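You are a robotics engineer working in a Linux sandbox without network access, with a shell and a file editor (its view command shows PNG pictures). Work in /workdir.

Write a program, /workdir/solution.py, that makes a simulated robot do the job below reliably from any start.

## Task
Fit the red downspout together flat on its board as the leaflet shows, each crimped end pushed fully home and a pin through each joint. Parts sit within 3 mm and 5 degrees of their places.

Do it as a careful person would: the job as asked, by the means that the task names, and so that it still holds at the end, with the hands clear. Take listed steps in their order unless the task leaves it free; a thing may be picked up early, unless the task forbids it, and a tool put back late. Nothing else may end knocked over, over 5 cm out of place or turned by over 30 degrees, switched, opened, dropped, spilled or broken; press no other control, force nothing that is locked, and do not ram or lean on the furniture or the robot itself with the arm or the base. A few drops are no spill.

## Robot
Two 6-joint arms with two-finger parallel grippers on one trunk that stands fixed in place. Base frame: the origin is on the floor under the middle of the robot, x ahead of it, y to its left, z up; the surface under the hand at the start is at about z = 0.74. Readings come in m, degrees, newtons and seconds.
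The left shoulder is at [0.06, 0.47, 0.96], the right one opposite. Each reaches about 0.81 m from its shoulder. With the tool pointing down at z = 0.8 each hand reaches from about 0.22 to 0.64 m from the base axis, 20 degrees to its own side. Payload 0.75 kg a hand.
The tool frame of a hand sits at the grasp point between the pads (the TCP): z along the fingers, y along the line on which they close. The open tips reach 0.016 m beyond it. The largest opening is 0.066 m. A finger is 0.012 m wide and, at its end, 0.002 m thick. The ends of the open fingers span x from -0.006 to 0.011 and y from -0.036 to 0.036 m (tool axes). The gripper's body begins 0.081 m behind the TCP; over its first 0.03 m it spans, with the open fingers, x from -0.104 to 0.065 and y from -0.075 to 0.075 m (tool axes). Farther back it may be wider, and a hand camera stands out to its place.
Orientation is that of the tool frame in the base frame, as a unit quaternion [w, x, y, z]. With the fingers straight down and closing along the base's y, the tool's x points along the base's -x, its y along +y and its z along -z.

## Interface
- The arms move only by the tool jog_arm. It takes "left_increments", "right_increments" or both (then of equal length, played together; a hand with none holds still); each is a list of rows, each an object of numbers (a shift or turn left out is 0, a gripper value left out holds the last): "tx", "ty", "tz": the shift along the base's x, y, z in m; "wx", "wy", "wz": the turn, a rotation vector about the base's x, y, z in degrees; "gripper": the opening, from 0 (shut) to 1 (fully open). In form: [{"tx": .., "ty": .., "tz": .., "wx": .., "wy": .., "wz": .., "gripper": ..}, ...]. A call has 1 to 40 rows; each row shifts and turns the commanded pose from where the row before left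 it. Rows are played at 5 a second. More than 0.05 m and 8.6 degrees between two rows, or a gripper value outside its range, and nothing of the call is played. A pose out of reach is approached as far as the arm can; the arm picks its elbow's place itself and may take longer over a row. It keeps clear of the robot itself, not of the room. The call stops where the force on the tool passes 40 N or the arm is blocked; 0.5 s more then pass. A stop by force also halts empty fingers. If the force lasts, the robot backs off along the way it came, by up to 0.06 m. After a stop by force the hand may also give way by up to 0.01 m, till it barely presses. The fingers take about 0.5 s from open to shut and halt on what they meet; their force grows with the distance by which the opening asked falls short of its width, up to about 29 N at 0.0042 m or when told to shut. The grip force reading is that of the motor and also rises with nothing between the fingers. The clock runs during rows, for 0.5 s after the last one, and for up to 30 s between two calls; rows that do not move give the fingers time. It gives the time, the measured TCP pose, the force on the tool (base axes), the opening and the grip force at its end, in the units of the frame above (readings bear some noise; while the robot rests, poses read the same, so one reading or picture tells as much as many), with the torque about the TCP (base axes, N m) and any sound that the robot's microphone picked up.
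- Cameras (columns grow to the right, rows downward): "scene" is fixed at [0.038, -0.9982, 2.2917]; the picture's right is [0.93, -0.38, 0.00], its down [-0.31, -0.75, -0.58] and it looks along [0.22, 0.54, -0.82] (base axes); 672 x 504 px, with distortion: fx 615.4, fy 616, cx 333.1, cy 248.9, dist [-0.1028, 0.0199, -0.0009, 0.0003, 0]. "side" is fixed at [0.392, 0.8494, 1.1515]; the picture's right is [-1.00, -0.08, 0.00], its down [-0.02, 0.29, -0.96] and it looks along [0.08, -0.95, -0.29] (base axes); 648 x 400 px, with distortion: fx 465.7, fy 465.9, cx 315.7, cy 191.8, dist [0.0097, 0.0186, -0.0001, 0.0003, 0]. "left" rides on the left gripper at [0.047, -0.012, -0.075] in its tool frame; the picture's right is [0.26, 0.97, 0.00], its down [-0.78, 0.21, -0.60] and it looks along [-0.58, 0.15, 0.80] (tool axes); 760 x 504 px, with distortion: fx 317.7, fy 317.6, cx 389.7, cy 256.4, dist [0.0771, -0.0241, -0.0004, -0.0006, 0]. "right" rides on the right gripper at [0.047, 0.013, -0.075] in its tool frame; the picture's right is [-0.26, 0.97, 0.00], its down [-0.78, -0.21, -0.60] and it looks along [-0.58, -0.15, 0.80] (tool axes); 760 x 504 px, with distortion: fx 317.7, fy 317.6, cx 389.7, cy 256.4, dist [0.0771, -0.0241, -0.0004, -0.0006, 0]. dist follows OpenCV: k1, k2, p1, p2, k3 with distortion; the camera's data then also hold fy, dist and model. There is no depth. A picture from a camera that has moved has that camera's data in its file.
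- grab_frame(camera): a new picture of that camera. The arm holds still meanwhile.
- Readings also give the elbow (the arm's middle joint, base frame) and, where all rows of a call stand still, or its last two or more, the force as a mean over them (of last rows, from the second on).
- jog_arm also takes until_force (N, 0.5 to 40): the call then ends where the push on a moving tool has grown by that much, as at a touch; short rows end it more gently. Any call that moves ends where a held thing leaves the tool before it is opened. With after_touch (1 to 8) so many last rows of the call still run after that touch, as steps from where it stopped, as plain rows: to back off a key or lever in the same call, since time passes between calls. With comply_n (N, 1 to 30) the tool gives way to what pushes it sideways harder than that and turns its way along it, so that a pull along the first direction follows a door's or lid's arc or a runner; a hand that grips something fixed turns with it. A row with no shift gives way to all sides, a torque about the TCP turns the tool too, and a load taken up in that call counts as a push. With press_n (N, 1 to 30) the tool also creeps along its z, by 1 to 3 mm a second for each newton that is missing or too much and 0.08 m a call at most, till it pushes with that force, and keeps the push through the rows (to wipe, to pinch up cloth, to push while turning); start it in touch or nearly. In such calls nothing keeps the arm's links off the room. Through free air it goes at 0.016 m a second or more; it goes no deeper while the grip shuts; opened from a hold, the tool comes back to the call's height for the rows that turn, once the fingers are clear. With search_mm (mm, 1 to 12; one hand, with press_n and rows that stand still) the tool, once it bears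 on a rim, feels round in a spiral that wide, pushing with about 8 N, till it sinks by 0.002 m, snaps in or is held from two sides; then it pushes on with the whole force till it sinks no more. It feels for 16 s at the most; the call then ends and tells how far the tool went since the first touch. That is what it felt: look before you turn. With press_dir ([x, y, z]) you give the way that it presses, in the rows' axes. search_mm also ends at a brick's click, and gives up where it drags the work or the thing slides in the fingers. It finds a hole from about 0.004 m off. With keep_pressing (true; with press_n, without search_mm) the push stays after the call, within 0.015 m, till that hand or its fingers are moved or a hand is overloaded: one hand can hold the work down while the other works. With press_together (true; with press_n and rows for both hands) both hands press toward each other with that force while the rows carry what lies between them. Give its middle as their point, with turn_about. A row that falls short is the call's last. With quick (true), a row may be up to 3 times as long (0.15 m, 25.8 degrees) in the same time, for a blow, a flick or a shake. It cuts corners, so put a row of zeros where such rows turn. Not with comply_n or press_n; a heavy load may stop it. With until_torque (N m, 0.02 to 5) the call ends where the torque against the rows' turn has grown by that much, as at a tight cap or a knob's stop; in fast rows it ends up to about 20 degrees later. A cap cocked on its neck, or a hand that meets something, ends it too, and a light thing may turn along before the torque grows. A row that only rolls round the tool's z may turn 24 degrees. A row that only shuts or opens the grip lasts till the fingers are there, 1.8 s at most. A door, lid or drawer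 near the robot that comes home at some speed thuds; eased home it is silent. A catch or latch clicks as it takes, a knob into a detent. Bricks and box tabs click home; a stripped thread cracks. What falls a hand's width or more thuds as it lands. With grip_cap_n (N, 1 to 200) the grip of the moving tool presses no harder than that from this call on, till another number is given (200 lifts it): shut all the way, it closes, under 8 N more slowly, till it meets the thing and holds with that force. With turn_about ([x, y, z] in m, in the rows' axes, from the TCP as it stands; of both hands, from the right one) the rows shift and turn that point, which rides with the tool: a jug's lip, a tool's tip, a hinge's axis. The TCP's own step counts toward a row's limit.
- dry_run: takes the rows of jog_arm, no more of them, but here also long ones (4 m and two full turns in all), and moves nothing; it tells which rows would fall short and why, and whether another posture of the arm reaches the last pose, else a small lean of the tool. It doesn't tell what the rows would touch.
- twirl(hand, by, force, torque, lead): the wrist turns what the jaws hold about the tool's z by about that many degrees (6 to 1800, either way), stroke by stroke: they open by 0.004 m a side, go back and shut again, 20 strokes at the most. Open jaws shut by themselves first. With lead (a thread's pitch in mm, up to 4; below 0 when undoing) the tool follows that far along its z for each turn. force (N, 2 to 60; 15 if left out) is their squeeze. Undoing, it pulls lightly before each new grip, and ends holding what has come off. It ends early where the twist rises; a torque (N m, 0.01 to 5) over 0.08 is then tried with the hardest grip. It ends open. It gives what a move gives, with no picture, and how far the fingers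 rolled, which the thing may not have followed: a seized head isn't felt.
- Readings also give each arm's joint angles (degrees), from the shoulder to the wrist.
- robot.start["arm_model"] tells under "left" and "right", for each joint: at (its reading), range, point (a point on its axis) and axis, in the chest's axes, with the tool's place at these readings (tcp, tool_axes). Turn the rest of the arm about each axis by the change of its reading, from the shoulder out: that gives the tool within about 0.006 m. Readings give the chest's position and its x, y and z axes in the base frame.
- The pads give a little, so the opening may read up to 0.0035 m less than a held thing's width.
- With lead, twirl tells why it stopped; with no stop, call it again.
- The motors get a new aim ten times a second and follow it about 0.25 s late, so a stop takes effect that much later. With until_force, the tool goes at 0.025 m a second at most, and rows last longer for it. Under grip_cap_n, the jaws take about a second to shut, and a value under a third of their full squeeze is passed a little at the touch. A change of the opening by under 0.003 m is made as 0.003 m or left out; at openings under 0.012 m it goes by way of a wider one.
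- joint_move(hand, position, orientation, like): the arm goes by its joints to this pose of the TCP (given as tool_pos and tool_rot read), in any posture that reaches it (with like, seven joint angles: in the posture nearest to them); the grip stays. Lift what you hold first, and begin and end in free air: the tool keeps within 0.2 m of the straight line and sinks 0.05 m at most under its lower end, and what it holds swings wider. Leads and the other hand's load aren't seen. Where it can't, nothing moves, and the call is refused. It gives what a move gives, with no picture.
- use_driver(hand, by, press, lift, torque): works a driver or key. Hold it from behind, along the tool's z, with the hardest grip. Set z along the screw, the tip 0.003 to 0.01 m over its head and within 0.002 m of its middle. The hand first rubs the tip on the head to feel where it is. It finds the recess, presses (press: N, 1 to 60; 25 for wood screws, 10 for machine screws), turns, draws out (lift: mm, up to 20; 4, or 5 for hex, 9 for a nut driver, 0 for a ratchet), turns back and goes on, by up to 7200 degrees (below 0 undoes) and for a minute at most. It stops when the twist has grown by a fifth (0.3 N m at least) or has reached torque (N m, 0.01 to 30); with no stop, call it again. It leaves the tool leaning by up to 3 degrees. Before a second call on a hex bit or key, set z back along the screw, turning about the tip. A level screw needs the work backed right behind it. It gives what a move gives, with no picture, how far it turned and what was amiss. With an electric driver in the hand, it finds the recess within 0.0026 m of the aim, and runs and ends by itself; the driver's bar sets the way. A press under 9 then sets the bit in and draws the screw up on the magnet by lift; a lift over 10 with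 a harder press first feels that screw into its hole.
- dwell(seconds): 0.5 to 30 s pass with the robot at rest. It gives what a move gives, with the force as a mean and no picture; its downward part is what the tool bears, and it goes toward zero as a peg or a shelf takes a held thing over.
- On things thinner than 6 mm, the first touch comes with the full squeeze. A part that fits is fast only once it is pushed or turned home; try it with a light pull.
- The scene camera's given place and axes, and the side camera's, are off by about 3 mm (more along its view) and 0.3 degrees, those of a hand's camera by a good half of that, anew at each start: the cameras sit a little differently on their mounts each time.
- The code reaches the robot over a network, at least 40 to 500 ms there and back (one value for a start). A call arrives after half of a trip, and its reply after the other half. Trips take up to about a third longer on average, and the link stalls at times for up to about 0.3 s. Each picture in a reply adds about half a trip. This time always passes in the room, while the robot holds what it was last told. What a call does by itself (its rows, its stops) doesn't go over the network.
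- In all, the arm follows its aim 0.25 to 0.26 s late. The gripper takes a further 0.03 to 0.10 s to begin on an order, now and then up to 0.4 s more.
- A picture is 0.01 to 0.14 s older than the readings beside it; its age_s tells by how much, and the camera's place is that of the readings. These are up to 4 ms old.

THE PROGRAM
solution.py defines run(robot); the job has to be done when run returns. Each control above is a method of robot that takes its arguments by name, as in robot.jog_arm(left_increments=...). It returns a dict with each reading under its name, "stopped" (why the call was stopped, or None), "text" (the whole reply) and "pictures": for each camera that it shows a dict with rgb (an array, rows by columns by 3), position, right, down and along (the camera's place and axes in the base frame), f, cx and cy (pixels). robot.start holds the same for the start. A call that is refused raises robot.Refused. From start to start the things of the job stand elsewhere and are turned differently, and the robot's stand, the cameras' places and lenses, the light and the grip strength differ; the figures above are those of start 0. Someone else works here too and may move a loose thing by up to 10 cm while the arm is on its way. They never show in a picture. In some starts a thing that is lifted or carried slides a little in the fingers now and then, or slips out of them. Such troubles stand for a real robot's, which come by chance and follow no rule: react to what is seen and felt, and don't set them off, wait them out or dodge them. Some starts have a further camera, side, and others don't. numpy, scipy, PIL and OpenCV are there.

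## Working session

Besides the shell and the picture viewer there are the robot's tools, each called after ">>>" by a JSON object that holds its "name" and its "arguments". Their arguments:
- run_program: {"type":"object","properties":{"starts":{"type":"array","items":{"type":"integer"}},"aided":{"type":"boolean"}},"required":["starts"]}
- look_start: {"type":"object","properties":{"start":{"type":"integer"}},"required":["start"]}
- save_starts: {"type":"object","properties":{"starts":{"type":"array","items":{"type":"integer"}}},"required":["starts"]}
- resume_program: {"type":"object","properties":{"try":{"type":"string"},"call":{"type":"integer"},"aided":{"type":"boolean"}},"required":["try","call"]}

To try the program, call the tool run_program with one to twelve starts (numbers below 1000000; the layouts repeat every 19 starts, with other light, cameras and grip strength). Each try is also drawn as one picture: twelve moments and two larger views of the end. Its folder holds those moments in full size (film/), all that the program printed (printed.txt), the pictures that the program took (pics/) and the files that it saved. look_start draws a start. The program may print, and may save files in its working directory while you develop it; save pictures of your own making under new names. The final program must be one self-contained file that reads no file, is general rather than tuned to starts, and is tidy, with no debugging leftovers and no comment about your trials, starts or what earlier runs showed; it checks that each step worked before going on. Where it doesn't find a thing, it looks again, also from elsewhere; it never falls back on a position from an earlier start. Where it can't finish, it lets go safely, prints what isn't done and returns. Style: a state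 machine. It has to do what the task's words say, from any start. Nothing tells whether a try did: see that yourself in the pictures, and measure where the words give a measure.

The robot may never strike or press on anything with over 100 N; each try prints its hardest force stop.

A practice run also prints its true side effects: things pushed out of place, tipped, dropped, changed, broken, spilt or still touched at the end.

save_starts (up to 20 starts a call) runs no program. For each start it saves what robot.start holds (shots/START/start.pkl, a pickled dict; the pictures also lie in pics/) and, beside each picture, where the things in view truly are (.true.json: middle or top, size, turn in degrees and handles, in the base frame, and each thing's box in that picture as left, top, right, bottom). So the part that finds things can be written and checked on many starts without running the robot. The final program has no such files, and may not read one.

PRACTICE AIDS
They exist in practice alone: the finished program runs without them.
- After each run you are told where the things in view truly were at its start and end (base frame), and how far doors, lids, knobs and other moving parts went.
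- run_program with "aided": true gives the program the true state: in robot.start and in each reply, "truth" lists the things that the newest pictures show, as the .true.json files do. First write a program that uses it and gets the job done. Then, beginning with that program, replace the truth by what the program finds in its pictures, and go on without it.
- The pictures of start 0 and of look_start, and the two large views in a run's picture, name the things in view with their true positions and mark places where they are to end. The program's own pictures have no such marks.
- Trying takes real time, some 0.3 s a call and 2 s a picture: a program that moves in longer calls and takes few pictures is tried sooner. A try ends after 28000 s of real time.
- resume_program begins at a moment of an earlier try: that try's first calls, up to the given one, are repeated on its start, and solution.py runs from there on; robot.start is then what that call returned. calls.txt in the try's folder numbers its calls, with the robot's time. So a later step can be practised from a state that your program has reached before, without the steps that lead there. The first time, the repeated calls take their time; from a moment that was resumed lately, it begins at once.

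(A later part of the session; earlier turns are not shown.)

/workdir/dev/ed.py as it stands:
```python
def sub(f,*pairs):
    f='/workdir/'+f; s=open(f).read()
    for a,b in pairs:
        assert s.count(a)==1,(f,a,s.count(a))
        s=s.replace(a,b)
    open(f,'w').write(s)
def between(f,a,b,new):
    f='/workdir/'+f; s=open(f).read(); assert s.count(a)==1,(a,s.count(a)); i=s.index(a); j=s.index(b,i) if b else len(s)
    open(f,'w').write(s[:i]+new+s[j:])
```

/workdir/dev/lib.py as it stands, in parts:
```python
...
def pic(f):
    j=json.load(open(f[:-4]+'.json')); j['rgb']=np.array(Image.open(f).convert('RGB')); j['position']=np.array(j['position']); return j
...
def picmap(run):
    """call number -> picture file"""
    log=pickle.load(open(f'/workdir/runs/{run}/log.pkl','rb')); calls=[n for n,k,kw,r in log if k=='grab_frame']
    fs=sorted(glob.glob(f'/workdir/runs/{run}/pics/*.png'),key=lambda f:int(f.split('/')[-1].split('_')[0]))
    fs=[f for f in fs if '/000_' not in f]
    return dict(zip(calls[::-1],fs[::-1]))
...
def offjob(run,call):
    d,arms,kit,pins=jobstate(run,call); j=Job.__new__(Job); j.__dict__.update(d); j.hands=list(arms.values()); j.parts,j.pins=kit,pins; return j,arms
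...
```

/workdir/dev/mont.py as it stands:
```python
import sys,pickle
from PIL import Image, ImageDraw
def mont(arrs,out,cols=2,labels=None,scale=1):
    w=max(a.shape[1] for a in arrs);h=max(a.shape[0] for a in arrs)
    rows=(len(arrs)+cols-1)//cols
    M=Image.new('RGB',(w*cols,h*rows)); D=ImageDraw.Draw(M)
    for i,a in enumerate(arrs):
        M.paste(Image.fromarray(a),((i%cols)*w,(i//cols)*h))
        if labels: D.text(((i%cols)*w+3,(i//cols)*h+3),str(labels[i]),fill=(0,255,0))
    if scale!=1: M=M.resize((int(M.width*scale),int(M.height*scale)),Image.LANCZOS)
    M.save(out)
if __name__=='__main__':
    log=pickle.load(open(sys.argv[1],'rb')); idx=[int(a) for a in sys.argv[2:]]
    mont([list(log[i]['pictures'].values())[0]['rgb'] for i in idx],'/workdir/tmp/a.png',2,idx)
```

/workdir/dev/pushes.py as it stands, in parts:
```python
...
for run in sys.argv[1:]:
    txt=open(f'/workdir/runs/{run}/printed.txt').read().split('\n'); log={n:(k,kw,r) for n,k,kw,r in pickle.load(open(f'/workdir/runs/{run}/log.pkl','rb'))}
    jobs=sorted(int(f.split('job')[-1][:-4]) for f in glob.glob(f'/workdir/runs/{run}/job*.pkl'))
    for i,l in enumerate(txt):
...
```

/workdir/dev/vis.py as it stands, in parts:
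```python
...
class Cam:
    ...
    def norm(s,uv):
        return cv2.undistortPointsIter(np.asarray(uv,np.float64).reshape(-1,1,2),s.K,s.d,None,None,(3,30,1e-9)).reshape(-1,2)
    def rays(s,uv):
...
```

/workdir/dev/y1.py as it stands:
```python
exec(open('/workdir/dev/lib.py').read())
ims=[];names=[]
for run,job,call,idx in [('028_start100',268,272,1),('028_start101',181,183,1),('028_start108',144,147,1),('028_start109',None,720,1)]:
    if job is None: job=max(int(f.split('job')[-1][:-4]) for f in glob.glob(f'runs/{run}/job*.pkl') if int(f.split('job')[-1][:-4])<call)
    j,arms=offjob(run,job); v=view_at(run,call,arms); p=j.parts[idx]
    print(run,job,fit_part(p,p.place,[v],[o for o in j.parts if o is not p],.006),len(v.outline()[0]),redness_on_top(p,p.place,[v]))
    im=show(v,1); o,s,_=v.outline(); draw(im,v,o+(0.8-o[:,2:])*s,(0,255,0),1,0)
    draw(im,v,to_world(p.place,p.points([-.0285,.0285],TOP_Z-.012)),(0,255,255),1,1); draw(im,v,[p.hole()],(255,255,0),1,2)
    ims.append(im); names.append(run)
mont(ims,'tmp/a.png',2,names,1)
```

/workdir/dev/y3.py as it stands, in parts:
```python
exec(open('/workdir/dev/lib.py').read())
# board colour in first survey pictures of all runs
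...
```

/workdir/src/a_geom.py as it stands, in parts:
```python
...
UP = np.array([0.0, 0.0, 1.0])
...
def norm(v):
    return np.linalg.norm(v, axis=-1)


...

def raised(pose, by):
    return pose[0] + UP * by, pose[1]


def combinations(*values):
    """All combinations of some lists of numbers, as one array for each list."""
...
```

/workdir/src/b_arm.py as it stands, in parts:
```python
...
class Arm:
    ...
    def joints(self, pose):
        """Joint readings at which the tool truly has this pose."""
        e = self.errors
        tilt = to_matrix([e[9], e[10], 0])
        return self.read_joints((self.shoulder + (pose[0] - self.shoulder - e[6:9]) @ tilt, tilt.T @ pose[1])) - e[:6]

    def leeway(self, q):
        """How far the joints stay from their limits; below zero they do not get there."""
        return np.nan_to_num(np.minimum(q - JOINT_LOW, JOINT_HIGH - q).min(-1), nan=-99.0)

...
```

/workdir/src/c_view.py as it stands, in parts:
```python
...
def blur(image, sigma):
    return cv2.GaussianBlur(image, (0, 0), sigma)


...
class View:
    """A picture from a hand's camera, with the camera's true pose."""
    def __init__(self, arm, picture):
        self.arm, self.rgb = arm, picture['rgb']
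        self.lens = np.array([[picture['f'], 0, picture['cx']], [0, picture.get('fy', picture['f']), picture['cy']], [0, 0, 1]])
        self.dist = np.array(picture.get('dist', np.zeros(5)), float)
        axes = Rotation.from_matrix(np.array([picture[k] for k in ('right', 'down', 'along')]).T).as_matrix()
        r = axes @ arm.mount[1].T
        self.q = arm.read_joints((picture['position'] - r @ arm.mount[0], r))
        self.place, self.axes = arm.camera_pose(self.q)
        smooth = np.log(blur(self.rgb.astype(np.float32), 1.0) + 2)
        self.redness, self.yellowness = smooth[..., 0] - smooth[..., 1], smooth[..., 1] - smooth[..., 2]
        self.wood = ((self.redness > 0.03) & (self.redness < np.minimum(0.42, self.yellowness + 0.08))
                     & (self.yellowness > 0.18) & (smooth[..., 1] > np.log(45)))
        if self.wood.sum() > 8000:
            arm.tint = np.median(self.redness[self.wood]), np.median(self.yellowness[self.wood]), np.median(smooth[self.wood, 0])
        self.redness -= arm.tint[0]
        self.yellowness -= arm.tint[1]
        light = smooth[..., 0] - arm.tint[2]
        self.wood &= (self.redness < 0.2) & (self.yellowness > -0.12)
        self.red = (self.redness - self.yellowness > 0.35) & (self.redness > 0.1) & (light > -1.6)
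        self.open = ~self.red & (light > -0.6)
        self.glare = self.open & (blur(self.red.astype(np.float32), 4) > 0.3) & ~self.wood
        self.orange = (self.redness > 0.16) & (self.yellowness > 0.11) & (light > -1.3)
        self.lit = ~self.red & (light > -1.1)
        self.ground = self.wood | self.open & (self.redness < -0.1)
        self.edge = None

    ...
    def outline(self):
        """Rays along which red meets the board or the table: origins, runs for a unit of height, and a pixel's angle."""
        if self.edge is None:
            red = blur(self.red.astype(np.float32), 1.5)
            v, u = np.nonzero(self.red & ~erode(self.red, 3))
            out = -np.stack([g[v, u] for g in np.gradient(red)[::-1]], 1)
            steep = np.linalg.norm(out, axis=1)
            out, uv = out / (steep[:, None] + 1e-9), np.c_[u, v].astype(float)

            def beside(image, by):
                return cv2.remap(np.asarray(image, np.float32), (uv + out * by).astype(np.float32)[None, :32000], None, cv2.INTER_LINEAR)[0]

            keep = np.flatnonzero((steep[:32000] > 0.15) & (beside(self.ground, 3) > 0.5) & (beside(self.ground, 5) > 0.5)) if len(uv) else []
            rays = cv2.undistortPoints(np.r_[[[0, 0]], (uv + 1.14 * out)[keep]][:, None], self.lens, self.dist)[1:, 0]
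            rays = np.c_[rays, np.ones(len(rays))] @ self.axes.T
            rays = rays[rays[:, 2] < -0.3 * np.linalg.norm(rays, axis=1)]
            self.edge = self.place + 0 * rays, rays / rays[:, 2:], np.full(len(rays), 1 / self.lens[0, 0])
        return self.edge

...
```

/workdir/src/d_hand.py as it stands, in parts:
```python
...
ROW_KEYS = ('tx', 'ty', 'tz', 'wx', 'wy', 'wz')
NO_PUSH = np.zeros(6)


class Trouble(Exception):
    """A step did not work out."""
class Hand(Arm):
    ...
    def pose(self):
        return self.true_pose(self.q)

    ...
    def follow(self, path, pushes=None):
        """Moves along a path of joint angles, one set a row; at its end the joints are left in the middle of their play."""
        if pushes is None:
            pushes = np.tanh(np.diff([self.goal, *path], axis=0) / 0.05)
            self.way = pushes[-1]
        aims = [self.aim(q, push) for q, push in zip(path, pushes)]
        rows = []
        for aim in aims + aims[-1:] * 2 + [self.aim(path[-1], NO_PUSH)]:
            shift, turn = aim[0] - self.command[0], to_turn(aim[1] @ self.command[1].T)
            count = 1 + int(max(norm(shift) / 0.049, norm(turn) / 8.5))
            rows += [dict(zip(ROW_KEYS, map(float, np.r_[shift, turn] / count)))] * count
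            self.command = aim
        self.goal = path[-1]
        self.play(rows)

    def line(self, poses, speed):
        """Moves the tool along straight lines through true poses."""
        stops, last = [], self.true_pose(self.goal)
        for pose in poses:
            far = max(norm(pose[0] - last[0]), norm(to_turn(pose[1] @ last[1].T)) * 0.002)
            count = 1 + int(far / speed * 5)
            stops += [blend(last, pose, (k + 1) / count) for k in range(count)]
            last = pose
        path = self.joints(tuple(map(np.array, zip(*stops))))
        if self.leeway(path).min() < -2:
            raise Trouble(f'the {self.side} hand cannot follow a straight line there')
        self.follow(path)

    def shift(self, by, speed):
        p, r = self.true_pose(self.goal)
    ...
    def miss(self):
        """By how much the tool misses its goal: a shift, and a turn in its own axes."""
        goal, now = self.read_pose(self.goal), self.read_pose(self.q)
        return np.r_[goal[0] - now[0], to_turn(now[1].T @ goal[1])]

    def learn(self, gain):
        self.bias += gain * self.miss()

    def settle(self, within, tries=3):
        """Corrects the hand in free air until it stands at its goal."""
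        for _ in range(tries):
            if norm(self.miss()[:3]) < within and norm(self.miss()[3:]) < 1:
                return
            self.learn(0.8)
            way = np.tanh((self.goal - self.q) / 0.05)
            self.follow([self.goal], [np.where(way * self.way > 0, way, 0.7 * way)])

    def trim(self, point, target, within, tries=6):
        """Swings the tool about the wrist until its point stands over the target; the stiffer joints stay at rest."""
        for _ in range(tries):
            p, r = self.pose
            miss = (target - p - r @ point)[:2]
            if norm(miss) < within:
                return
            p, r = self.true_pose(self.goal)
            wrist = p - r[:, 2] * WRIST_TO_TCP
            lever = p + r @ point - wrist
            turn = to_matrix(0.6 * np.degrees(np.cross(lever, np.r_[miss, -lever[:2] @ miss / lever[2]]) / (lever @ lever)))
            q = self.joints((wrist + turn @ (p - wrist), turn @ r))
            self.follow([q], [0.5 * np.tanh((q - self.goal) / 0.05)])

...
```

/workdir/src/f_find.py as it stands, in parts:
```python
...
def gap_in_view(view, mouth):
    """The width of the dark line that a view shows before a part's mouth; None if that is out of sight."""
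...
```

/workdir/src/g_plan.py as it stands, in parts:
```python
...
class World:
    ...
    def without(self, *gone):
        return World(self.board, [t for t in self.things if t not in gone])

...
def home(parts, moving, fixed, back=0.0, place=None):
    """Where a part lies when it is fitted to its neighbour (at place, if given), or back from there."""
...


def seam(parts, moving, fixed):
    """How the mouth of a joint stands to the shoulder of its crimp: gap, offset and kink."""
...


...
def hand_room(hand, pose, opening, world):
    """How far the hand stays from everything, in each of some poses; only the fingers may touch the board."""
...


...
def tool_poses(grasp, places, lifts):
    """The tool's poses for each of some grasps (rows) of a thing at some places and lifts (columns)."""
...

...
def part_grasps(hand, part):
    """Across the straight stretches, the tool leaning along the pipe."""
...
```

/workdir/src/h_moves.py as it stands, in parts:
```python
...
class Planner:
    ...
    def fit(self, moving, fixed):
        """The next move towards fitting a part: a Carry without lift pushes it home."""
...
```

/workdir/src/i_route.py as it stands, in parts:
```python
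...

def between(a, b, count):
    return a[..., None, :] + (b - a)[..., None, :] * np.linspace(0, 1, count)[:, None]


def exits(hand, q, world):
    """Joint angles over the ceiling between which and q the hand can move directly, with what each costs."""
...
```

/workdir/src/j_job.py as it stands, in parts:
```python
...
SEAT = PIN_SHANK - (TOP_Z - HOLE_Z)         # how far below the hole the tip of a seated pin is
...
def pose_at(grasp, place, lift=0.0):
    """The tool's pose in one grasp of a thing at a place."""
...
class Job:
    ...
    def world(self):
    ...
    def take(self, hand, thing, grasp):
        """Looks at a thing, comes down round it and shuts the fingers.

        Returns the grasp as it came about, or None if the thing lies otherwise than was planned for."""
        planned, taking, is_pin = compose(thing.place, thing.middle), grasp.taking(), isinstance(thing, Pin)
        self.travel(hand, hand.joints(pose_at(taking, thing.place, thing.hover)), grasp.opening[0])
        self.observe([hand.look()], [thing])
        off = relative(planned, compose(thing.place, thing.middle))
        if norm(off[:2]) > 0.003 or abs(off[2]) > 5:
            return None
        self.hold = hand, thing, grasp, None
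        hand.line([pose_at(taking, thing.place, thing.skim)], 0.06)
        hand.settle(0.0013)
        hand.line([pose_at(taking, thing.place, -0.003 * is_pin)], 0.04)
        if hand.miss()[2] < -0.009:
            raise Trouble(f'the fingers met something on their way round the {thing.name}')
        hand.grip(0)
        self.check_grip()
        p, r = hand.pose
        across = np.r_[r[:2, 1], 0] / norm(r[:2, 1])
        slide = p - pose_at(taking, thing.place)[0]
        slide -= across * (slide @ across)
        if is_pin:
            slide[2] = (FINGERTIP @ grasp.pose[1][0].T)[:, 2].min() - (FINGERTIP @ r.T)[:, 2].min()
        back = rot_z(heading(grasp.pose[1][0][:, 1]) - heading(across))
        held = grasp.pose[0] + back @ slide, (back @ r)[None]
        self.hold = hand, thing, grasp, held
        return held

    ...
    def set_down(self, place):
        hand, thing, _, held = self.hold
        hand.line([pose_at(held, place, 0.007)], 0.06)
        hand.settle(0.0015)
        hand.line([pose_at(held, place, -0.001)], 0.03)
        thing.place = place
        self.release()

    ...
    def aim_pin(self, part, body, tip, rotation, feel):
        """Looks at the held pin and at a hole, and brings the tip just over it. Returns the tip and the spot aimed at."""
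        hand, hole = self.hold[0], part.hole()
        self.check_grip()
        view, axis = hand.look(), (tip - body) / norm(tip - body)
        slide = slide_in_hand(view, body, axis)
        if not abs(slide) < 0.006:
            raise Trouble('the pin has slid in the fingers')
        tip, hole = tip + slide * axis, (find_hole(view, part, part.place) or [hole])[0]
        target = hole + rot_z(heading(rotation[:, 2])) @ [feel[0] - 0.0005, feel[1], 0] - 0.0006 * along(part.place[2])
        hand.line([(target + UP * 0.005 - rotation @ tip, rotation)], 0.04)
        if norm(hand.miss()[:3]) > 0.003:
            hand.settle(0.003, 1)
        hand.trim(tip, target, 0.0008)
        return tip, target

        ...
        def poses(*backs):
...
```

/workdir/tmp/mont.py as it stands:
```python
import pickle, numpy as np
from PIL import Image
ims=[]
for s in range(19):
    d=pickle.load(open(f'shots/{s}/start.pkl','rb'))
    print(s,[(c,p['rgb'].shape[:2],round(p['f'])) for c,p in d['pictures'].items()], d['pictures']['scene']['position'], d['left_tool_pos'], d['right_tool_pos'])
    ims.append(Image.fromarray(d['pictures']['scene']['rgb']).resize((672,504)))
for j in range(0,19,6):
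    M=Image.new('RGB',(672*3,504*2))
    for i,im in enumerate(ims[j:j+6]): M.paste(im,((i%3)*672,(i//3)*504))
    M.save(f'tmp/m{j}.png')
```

```bash
cd /workdir; cat > dev/gaps.py <<'E'
exec(open('/workdir/dev/lib.py').read())
import re
rows=[]
for run in sys.argv[1:]:
    txt=open(f'/workdir/runs/{run}/printed.txt').read().split('\n'); pm=picmap(run)
    jobs=sorted(int(f.split('job')[-1][:-4]) for f in glob.glob(f'/workdir/runs/{run}/job*.pkl'))
    for i,l in enumerate(txt):
        m=re.match(r'(\d+) \[\d+s\] MEASURE',l)
        if not m: continue
        s=re.match(r'\s+seen (\d+)',txt[i+1]); t=re.match(r'\s+seam (\w) (\w)',txt[i+2])
        if not s or not t or int(s[1]) not in jobs: continue
        j,arms=offjob(run,int(s[1])); step=tuple('BSALCM'.index(x) for x in(t[1],t[2])); g=seam(j.parts,*step)
        if g[0]>.03: continue
        V=[View(arms[f.split('_')[-1][:-4]],pic(f)) for c,f in pm.items() if int(m[1])<c<=int(s[1])]
        d=[gap_in_view(v,j.parts[max(step)]) for v in V]
        rows.append((g[0],f"{run[-3:]} {s[1]} {t[1]}{t[2]} fit {g[0]*1e3:.1f} kink {g[2]:.1f} direct {[round(x*1e3,1) for x in d if x is not None]} pinned {j.parts[min(step)].pinned*1}{j.parts[max(step)].pinned*1}".replace('np.float32','').replace('np.float64','')))
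for g,r in sorted(rows):
    if g>.0018: print(r)
E
python dev/gaps.py 028_start10{0,1,2,3,4,5,6,9}
```

```text
104 238 SA fit 1.8 kink -0.2 direct [(1.7), (1.7), (1.6)] pinned 00
106 607 BS fit 1.8 kink -1.3 direct [(2.9), (2.8), (2.5), (2.4)] pinned 00
106 651 MC fit 1.8 kink -0.8 direct [(0.4), (0.1), (0.3)] pinned 10
102 681 SA fit 1.9 kink 0.5 direct [(1.7), (1.6), (1.7)] pinned 00
106 400 BS fit 1.9 kink 2.1 direct [(2.7), (2.3), (2.7)] pinned 00
102 502 CL fit 2.0 kink 1.9 direct [(1.8), (1.9)] pinned 00
105 150 AL fit 2.2 kink 0.0 direct [(3.2), (2.5), (3.0)] pinned 00
103 499 SA fit 2.3 kink -1.5 direct [(1.9)] pinned 00
104 404 AL fit 2.3 kink 0.2 direct [(3.0), (4.1), (3.6)] pinned 00
109 718 SA fit 2.4 kink -1.1 direct [(2.0), (2.1), (1.9)] pinned 00
104 565 SA fit 2.6 kink -3.0 direct [(2.2), (2.3), (2.0)] pinned 00
106 424 BS fit 2.7 kink 1.6 direct [(3.0), (3.0), (2.6)] pinned 00
106 441 BS fit 3.4 kink 0.3 direct [(3.2), (3.2), (2.7)] pinned 00
105 129 AL fit 3.4 kink -0.9 direct [(5.1), (4.2), (4.8)] pinned 00
104 437 CL fit 3.5 kink 2.3 direct [(3.1), (3.3)] pinned 00
104 412 CL fit 4.2 kink 2.6 direct [(3.1), (3.4)] pinned 00
102 792 MC fit 4.4 kink -1.2 direct [(0.7), (0.4), (0.5)] pinned 10
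102 810 MC fit 4.5 kink -1.4 direct [(0.1), (0.3)] pinned 10
106 394 SA fit 4.6 kink 3.5 direct [(3.0), (3.0), (3.2)] pinned 00
102 579 SA fit 4.6 kink -3.8 direct [(3.1), (2.9)] pinned 00
109 609 AL fit 5.2 kink -3.0 direct [(3.4), (3.5), (3.8)] pinned 00
109 635 CL fit 6.0 kink -1.6 direct [(3.3), (3.3), (3.4)] pinned 00
109 603 CL fit 6.2 kink -1.6 direct [(3.6), (3.1)] pinned 00
104 364 CL fit 8.4 kink 2.8 direct [(4.2), (4.4)] pinned 00
109 540 AL fit 12.4 kink -3.4 direct [(3.3), (4.1)] pinned 00
109 475 AL fit 12.6 kink -3.3 direct [(3.2), (3.6), (4.3)] pinned 00
109 581 AL fit 12.8 kink -3.3 direct [(0.1), (0.3), (0.1)] pinned 00
109 401 AL fit 13.0 kink -3.1 direct [(3.3), (3.5), (4.4)] pinned 00
109 352 AL fit 13.2 kink -3.0 direct [(3.3), (3.5), (4.1)] pinned 00
109 290 AL fit 13.6 kink -3.5 direct [(3.6), (4.0), (4.6)] pinned 00
109 320 AL fit 13.8 kink -3.8 direct [(3.6), (4.0), (4.3)] pinned 00
103 400 SA fit 14.8 kink -2.7 direct [(2.9), (3.4), (2.6)] pinned 00
102 193 AL fit 15.0 kink 0.3 direct [(2.9), (1.8), (4.5), (4.8), (2.5)] pinned 00
109 699 MC fit 15.2 kink -1.7 direct [(1.0), (0.9), (1.6)] pinned 00
104 172 AL fit 16.0 kink 1.3 direct [(4.1), (4.3), (2.4)] pinned 00
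103 168 AL fit 16.1 kink 0.1 direct [(0.3), (0.3), (1.3)] pinned 00
100 202 AL fit 17.3 kink -0.2 direct [(0.0), (1.5), (1.6)] pinned 00
101 161 AL fit 23.6 kink -3.0 direct [(1.7), (4.0), (2.8)] pinned 00
106 355 MC fit 24.8 kink -6.4 direct [(0.4)] pinned 00
```

```bash
cd /workdir; cat dev/ed.py; python - <<'E'
import sys; sys.path.insert(0,'dev')
from ed import *
# ---- colours
sub('src/c_view.py',
("""        self.wood = ((self.redness > 0.03) & (self.redness < np.minimum(0.42, self.yellowness + 0.08))
                     & (self.yellowness > 0.18) & (smooth[..., 1] > np.log(45)))
        if self.wood.sum() > 8000:
            arm.tint = np.median(self.redness[self.wood]), np.median(self.yellowness[self.wood]), np.median(smooth[self.wood, 0])
""","""        tan = ((self.redness > 0.03) & (self.redness < np.minimum(0.42, self.yellowness + 0.05))
               & (self.yellowness > 0.18) & (smooth[..., 1] > np.log(45)))
        if tan.sum() > 8000:
            arm.tint = np.median(self.redness[tan]), np.median(self.yellowness[tan]), np.median(smooth[tan, 0])
"""),
("""        self.wood &= (self.redness < 0.2) & (self.yellowness > -0.12)
""","""        self.wood = ((self.redness > -0.15) & (self.redness < np.minimum(0.2, self.yellowness + 0.14))
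                     & (self.yellowness > -0.12) & (smooth[..., 1] > np.log(45)))
"""),
("""            red = blur(self.red.astype(np.float32), 1.5)
""","""            _, patches, sizes, _ = cv2.connectedComponentsWithStats(self.ground.astype(np.uint8))
            ground = self.ground & (sizes[patches, cv2.CC_STAT_AREA] > 3000)        # small patches show through a pipe, or are glints
            red = blur(self.red.astype(np.float32), 1.5)
"""),
("(beside(self.ground, 3) > 0.5) & (beside(self.ground, 5) > 0.5)","(beside(ground, 3) > 0.5) & (beside(ground, 5) > 0.5)"))
E
python dev/y1.py
```

```text
def sub(f,*pairs):
    f='/workdir/'+f; s=open(f).read()
    for a,b in pairs:
        assert s.count(a)==1,(f,a,s.count(a))
        s=s.replace(a,b)
    open(f,'w').write(s)
def between(f,a,b,new):
    f='/workdir/'+f; s=open(f).read(); assert s.count(a)==1,(a,s.count(a)); i=s.index(a); j=s.index(b,i) if b else len(s)
    open(f,'w').write(s[:i]+new+s[j:])
028_start100 268 (array([  0.4404,  -0.0947, 319.3376]), np.float64(160.66438394323873), 0) 230 (np.float32(0.96097565), np.float32(0.94907403))
028_start101 181 (array([  0.4912,   0.038 , 193.199 ]), np.float64(541.0635268972236), 0) 760 (np.float32(1.0), np.float32(0.7407407))
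028_start108 144 (array([  0.4608,  -0.1337, 319.5478]), np.float64(72.75094571267329), 0) 225 (np.float32(0.95995), np.float32(0.9247685))
028_start109 718 (array([  0.5198,   0.1614, 343.2554]), np.float64(306.46910522453015), 0) 1337 (np.float32(1.0), np.float32(0.8518519))
```

View /workdir/tmp/a.png

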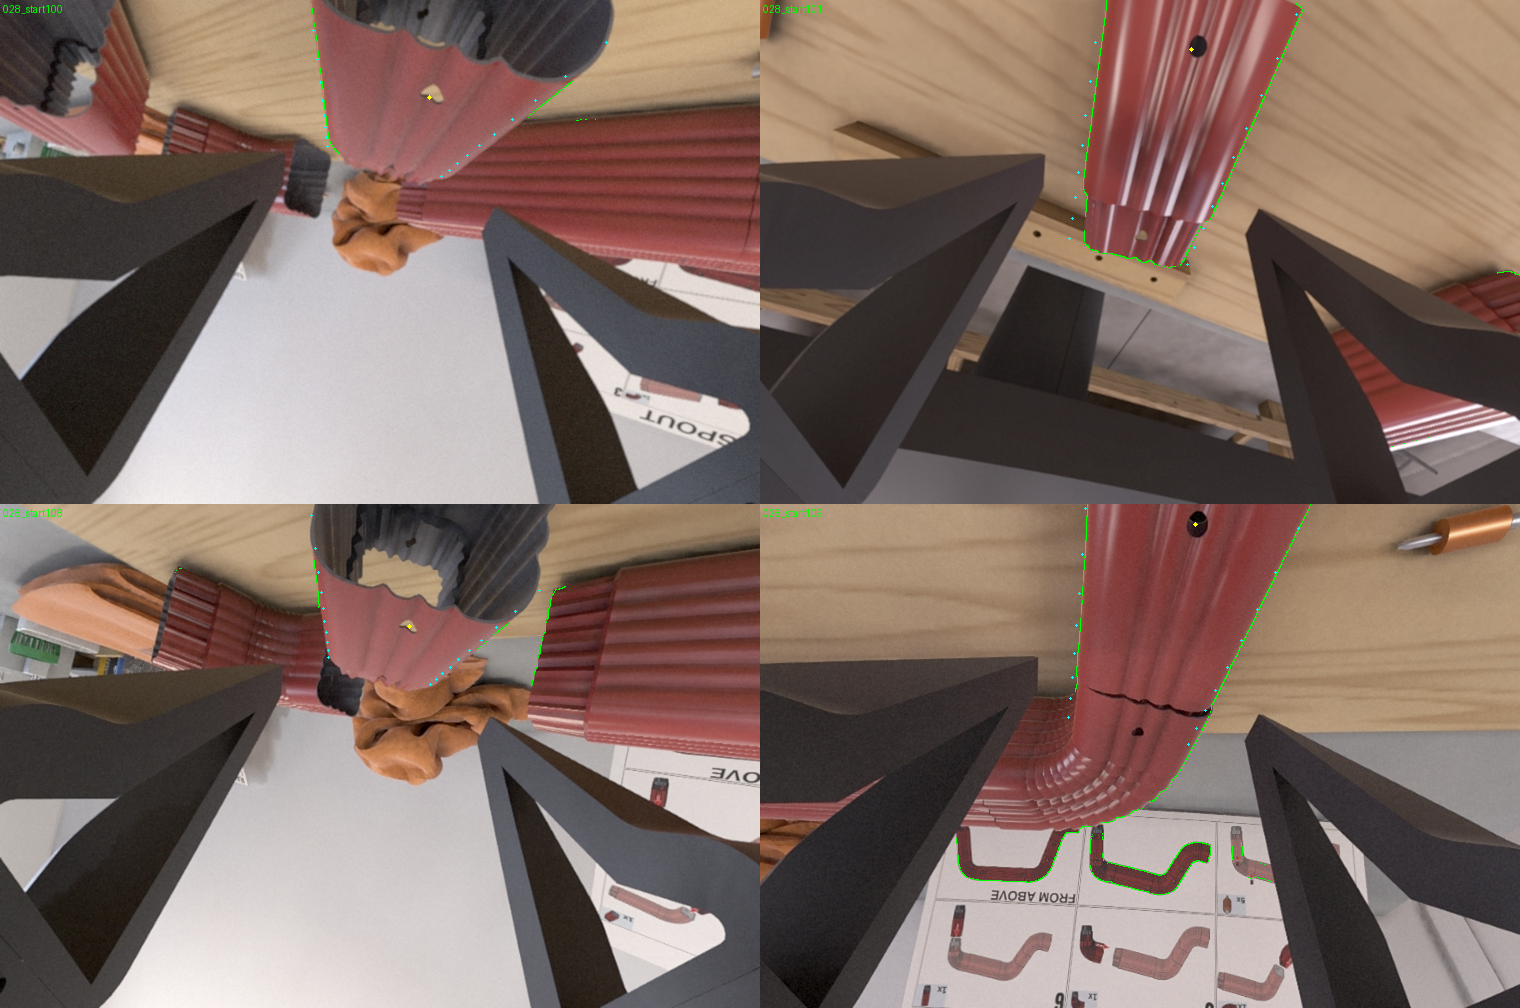

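```bash
cd /workdir; python - <<'E'
import sys; sys.path.insert(0,'dev')
from ed import *
sub('src/d_hand.py',
("""            pushes = np.tanh(np.diff([self.goal, *path], axis=0) / 0.05)
            self.way = pushes[-1]
""","""            pushes = np.tanh(np.diff([self.goal, *path], axis=0) / 0.05)
        self.way = pushes[-1]
"""),
("""    def line(self, poses, speed):
        \"\"\"Moves the tool along straight lines through true poses.\"\"\"
""","""    def line(self, poses, speed, steady=False):
        \"\"\"Moves the tool along straight lines through true poses. If steady, all joints go on the way that they came.\"\"\"
"""),
("""        self.follow(path)

    def shift""","""        self.follow(path, [self.way] * len(path) if steady else None)

    def shift"""))
between('src/d_hand.py',"    def settle(self","    def trim(",'''    def run_up(self, start, pose, onward, within, tries=3):
        """Comes from start to a pose, each joint turning the way that it will go on to onward, so that its friction
        stays the same. Corrects the bias and comes again until the tool misses by less than within."""
        first, last, beyond = (self.joints(p) for p in (start, pose, onward))
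        if self.leeway(np.array([first, last, beyond])).min() < -2:
            raise Trouble(f'the {self.side} hand does not reach there')
        way = np.sign(beyond - last)
        first = last - way * np.maximum(way * (last - first), LEAST_RUN_UP)
        for _ in range(tries):
            back, forth = between(self.goal, first, 4)[1:], between(first, last, 5)[1:]
            self.follow([*back, *forth], [np.tanh((first - self.goal) / 0.1)] * len(back) + [way] * len(forth))
            if norm(self.miss()[:3]) < within:
                return
            self.learn(0.9)

''')
sub('src/d_hand.py',("NO_PUSH = np.zeros(6)\n","NO_PUSH = np.zeros(6)\nLEAST_RUN_UP = np.array([0.4, 0.1, 0.15, 0.15, 0.15, 0.2])\n"))
s='''def between(a, b, count):
    return a[..., None, :] + (b - a)[..., None, :] * np.linspace(0, 1, count)[:, None]


'''
sub('src/i_route.py',(s,''))
sub('src/a_geom.py',("def raised(pose, by):\n    return pose[0] + UP * by, pose[1]\n\n\n",s))
sub('src/j_job.py',
("""        hand.line([pose_at(taking, thing.place, thing.skim)], 0.06)
        hand.settle(0.0013)
        hand.line([pose_at(taking, thing.place, -0.003 * is_pin)], 0.04)
""","""        over, close, down = (pose_at(taking, thing.place, lift) for lift in (thing.hover, thing.skim, -0.003 * is_pin))
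        hand.run_up(over, close, down, 0.0015)
        hand.learn(0.6)
        hand.line([down], 0.04, steady=True)
"""),
("""        hand.line([pose_at(held, place, 0.007)], 0.06)
        hand.settle(0.0015)
        hand.line([pose_at(held, place, -0.001)], 0.03)
""","""        above, over, close, down = (pose_at(held, place, lift) for lift in (0.028, 0.02, 0.008, -0.001))
        hand.line([above], 0.08)
        hand.run_up(over, close, down, 0.002, 2)
        hand.learn(0.6)
        hand.line([down], 0.03, steady=True)
"""),
("""        hand.line([(target + UP * 0.005 - rotation @ tip, rotation)], 0.04)
        if norm(hand.miss()[:3]) > 0.003:
            hand.settle(0.003, 1)
""","""        hand.run_up(*[(target + UP * lift - rotation @ tip, rotation) for lift in (0.017, 0.005, -SEAT)], 0.002)
"""))
E
grep -n "raised\|settle" src/*.py; grep -n "home(" src/*.py
```

```text
src/j_job.py:373:            hand.line([raised(hand.true_pose(hand.goal), 0.003)] + poses(max(gap, CRIMP + 0.008), CRIMP + 0.005), 0.03)
src/j_job.py:374:            hand.settle(0.001)
src/j_job.py:377:            hand.settle(0.0012, 1)
src/j_job.py:379:        hand.settle(0.001, 2)
src/g_plan.py:48:def home(parts, moving, fixed, back=0.0, place=None):
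src/g_plan.py:66:        places[moving] = home(parts, moving, fixed, place=places[fixed])
src/g_plan.py:67:        lined_up.append(parts[moving].at(home(parts, moving, fixed, LINE_UP, places[fixed])))
src/h_moves.py:265:        part, goal = self.parts[moving], home(self.parts, moving, fixed)
src/h_moves.py:266:        start = part.place if self.joined(moving, fixed) else home(self.parts, moving, fixed, LINE_UP)
src/j_job.py:160:                part.place, there = best_fit(part, [home(self.parts, moving, fixed, gap) for gap in gaps], views, known)
src/j_job.py:370:            return [pose_at(held, home(self.parts, *self.step, shut + back), 0.0015) for back in backs]
src/j_job.py:381:        part.place = home(self.parts, *self.step, shut)
```

```bash
cd /workdir; cat > dev/y4.py <<'E'
exec(open('/workdir/dev/lib.py').read())
j,arms=offjob('028_start109',352); pl=j.planner
print([p.place for p in j.parts]); print(j.board)
part=j.parts[2]; goal=home(j.parts,2,3); w=pl.world.without(part)
for hand in j.hands:
    g=part_grasps(hand,part); q=hand.joints(tool_poses(g.pose,part.place,np.array([0,.5,1])*.06)); lee=hand.leeway(q).min(1)
    room=hand_room(hand,tool_poses(g.pose,part.place,np.array([0,.5,1])*.06),.066,w).min(1)
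    for k in np.argsort(-lee)[:14]: print(hand.side,g.pose[0][k],g.lean[k],lee[k].round(1),room[k].round(4))
print(pl.fit(2,3),pl.fit(3,2))
E
python dev/y4.py; sed -n '/^215 /,/^401 /p' runs/028_start109/printed.txt | cut -c1-200
```

```text
[array([  0.3921,   0.3187, 259.5674]), array([  0.5177,   0.1632, 341.092 ]), array([  0.5849,   0.1413, 340.0729]), array([  0.6565,   0.0304, 262.0746]), array([  0.6351,  -0.2935, 269.9162]), array([ 0.3002, -0.375 ,  8.096 ])]
[0.496 0.    0.   ]
left [0.012 0.    0.815] 25.0 17.8 0.0
left [0.012 0.    0.808] 25.0 17.2 0.0
left [0.022 0.    0.815] 35.0 17.2 0.0008
left [0.022 0.    0.808] 35.0 16.4 -0.0059
left [0.022 0.    0.815] 25.0 15.6 0.0018
left [0.012 0.    0.815] 35.0 15.5 0.0
left [0.022 0.    0.808] 25.0 14.9 0.0002
left [0.012 0.    0.808] 35.0 14.7 -0.0019
left [0.012 0.    0.808] 35.0 9.2 -0.0038
left [0.012 0.    0.815] 35.0 8.7 0.0001
left [0.022 0.    0.808] 35.0 8.0 -0.0002
left [0.022 0.    0.815] 35.0 7.6 0.0014
left [0.022 0.    0.815] 61.0 4.1 -0.0115
left [0.022 0.    0.815] 61.0 4.1 -0.0177
right [0.012 0.    0.808] 0.0 -99.0 0.0001
right [0.012 0.    0.815] 0.0 -99.0 0.0006
right [0.012 0.    0.808] 0.0 -99.0 0.0011
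right [0.012 0.    0.815] 0.0 -99.0 0.0019
right [0.012 0.    0.808] -12.0 -99.0 0.0001
right [0.012 0.    0.815] -12.0 -99.0 0.0003
right [0.012 0.    0.808] -12.0 -99.0 0.0016
right [0.012 0.    0.815] -12.0 -99.0 0.0019
right [0.012 0.    0.808] 12.0 -99.0 0.0
right [0.012 0.    0.815] 12.0 -99.0 0.0001
right [0.012 0.    0.808] 12.0 -99.0 0.0001
right [0.012 0.    0.815] 12.0 -99.0 0.0002
right [0.012 0.    0.808] -25.0 -99.0 0.0003
right [0.012 0.    0.815] -25.0 -99.0 0.0003
None None
215 [861s] PUSH B left lean12 tw0 tilt0 w57/66 lift0.0 cost2.0 [  0.375   0.27  272.031]->[  0.413   0.261 271.877]
     seen 217 B[ 0.4  0.1 -0.1] moved[-0.2 -1.7  0. ]
     held 220 [0.4 1.4 0.9] [ 0.5 -0.3  0. ] 0.0561
231 [921s] MEASURE 
     seen 237 B[0.9 0.2 0.6] moved[-0.   0.1 -0.1] S[-30.3  -4.2   3.8] moved[0. 0. 0.]
  !! TROUBLE 237 the short pipe is not where it was
     seam B S [-1.8 -0.4  3.1] gap nan
237 [936s] RECOVER 
237 [936s] SURVEY 
  located True B[0.6 0.5 0.4] S[ 0.3  0.9 -2.6] A[ 0.9 -0.2 -0.7] L[-0.5  1.7 -0.5] C[ 0.1  0.9 -0.2] M[ 0.6 -1.  -0.1] p[-1.8 -0.1  0.8] p[ 0.4 -1.  -0.2] p[-0.2  0.6  0.8] p[ 0.2 -0.5 -0.2] p[-0.1 -
284 [1085s] MEASURE 
     seen 290 A[ 0.8 -0.1 -1.2] moved[ 0.  0. -0.] L[-0.2  1.5 -0.7] moved[ 0. -0. -0.]
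     seam A L [13.6  0.6 -3.5] gap 13.6
290 [1105s] MEASURE 
     seen 296 S[-0.3  0.1 -0.7] moved[ 0.  -0.   0.1] A[ 0.5 -0.3 -1. ] moved[-0. -0.  0.]
     seam S A [ 1.6  1.1 -3.3] gap 1.0
296 [1119s] CARRY B left lean0 tw0 tilt0 w57/66 lift0.028 cost0.5 [  0.416   0.262 270.573]->[  0.388   0.322 260.   ]
     seen 298 B[ 0.4 -0.8  0.5] moved[-0.2 -1.2  0.1]
     held 303 [-0.3 -1.3 -0.4] [ 0. -0.  0.] 0.0561
     seen 314 B[0.9 0.8 0.4] moved[ 0.  0. -0.]
314 [1166s] MEASURE 
     seen 320 A[ 0.7 -0.2 -1. ] moved[-0.1 -0.   0.1] L[-0.2  1.5 -0.8] moved[-0.  0.  0.]
     seam A L [13.8  0.5 -3.8] gap 13.8
320 [1180s] MEASURE 
     seen 326 S[-0.4  0.6 -0.9] moved[ 0.  0. -0.] A[ 0.4 -0.3 -0.9] moved[-0. -0.  0.]
     seam S A [ 1.7  0.8 -3. ] gap 1.0
326 [1194s] PUSH S left lean0 tw0 tilt0 w57/66 lift0.0 cost0.4 [  0.513   0.159 344.251]->[  0.516   0.163 341.218]
     seen 328 S[ 0.3  0.2 -1.1] moved[ 0.7 -0.5 -0.2]
     held 334 [ 1.5 -0.   2.9] [-0.1 -0.3  0. ] 0.0558
340 [1232s] MEASURE 
     seen 346 S[ 0.9 -0.6 -0.1] moved[ 0.  0. -0.] A[ 1.3 -0.4 -1.1] moved[ 0.  0. -0.]
     seam S A [ 0.6  1.  -1.1] gap 0.3
346 [1244s] MEASURE 
     seen 352 A[ 1.4 -0.4 -1.1] moved[-0. -0.  0.] L[ 0.1 -0.  -0.1] moved[-0.  0. -0.]
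     seam A L [13.2  1.1 -3. ] gap 13.2
352 [1259s] CARRY p left lean0 tw0 tilt0 w13/28 lift0.028 cost0.1 [  0.503   0.276 261.   ]->[  0.556   0.275 280.   ]
     seen 355 p[-1.1  0.2  0.8] moved[-1.  -0.4  0. ]
     held 360 [-0.7  0.   0. ] [0.2 0.  0. ] 0.0117
     seen 370 p[-0.1 -0.1 -0.2] moved[ 1.2  2.  -1. ]
370 [1297s] CARRY B left lean0 tw0 tilt0 w57/66 lift0.028 cost0.5 [  0.392   0.319 259.567]->[  0.419   0.281 266.092]
     seen 374 B[0.8 0.  0.5] moved[-0.1 -0.8  0.1]
     held 380 [-0.3 -1.1 -0.5] [ 0.2  0.  -0. ] 0.0558
389 [1337s] MEASURE 
     seen 395 B[-0.1  1.4 -0.1] moved[0. 0. 0.] S[ 0.7 -0.7  0.5] moved[ 0. -0.  0.]
     seam B S [40.6  0.9  0.6] gap 40.6
395 [1352s] MEASURE 
     seen 401 A[ 1.1 -0.4 -1.1] moved[-0.  0. -0.] L[-0.1 -0.3 -0.2] moved[-0. -0.  0.]
     seam A L [13.   1.2 -3.1] gap 13.0
401 [1365s] PUSH B left lean12 tw0 tilt0 w57/66 lift0.0 cost2.0 [  0.418   0.28  266.081]->[  0.456   0.267 266.692]
```

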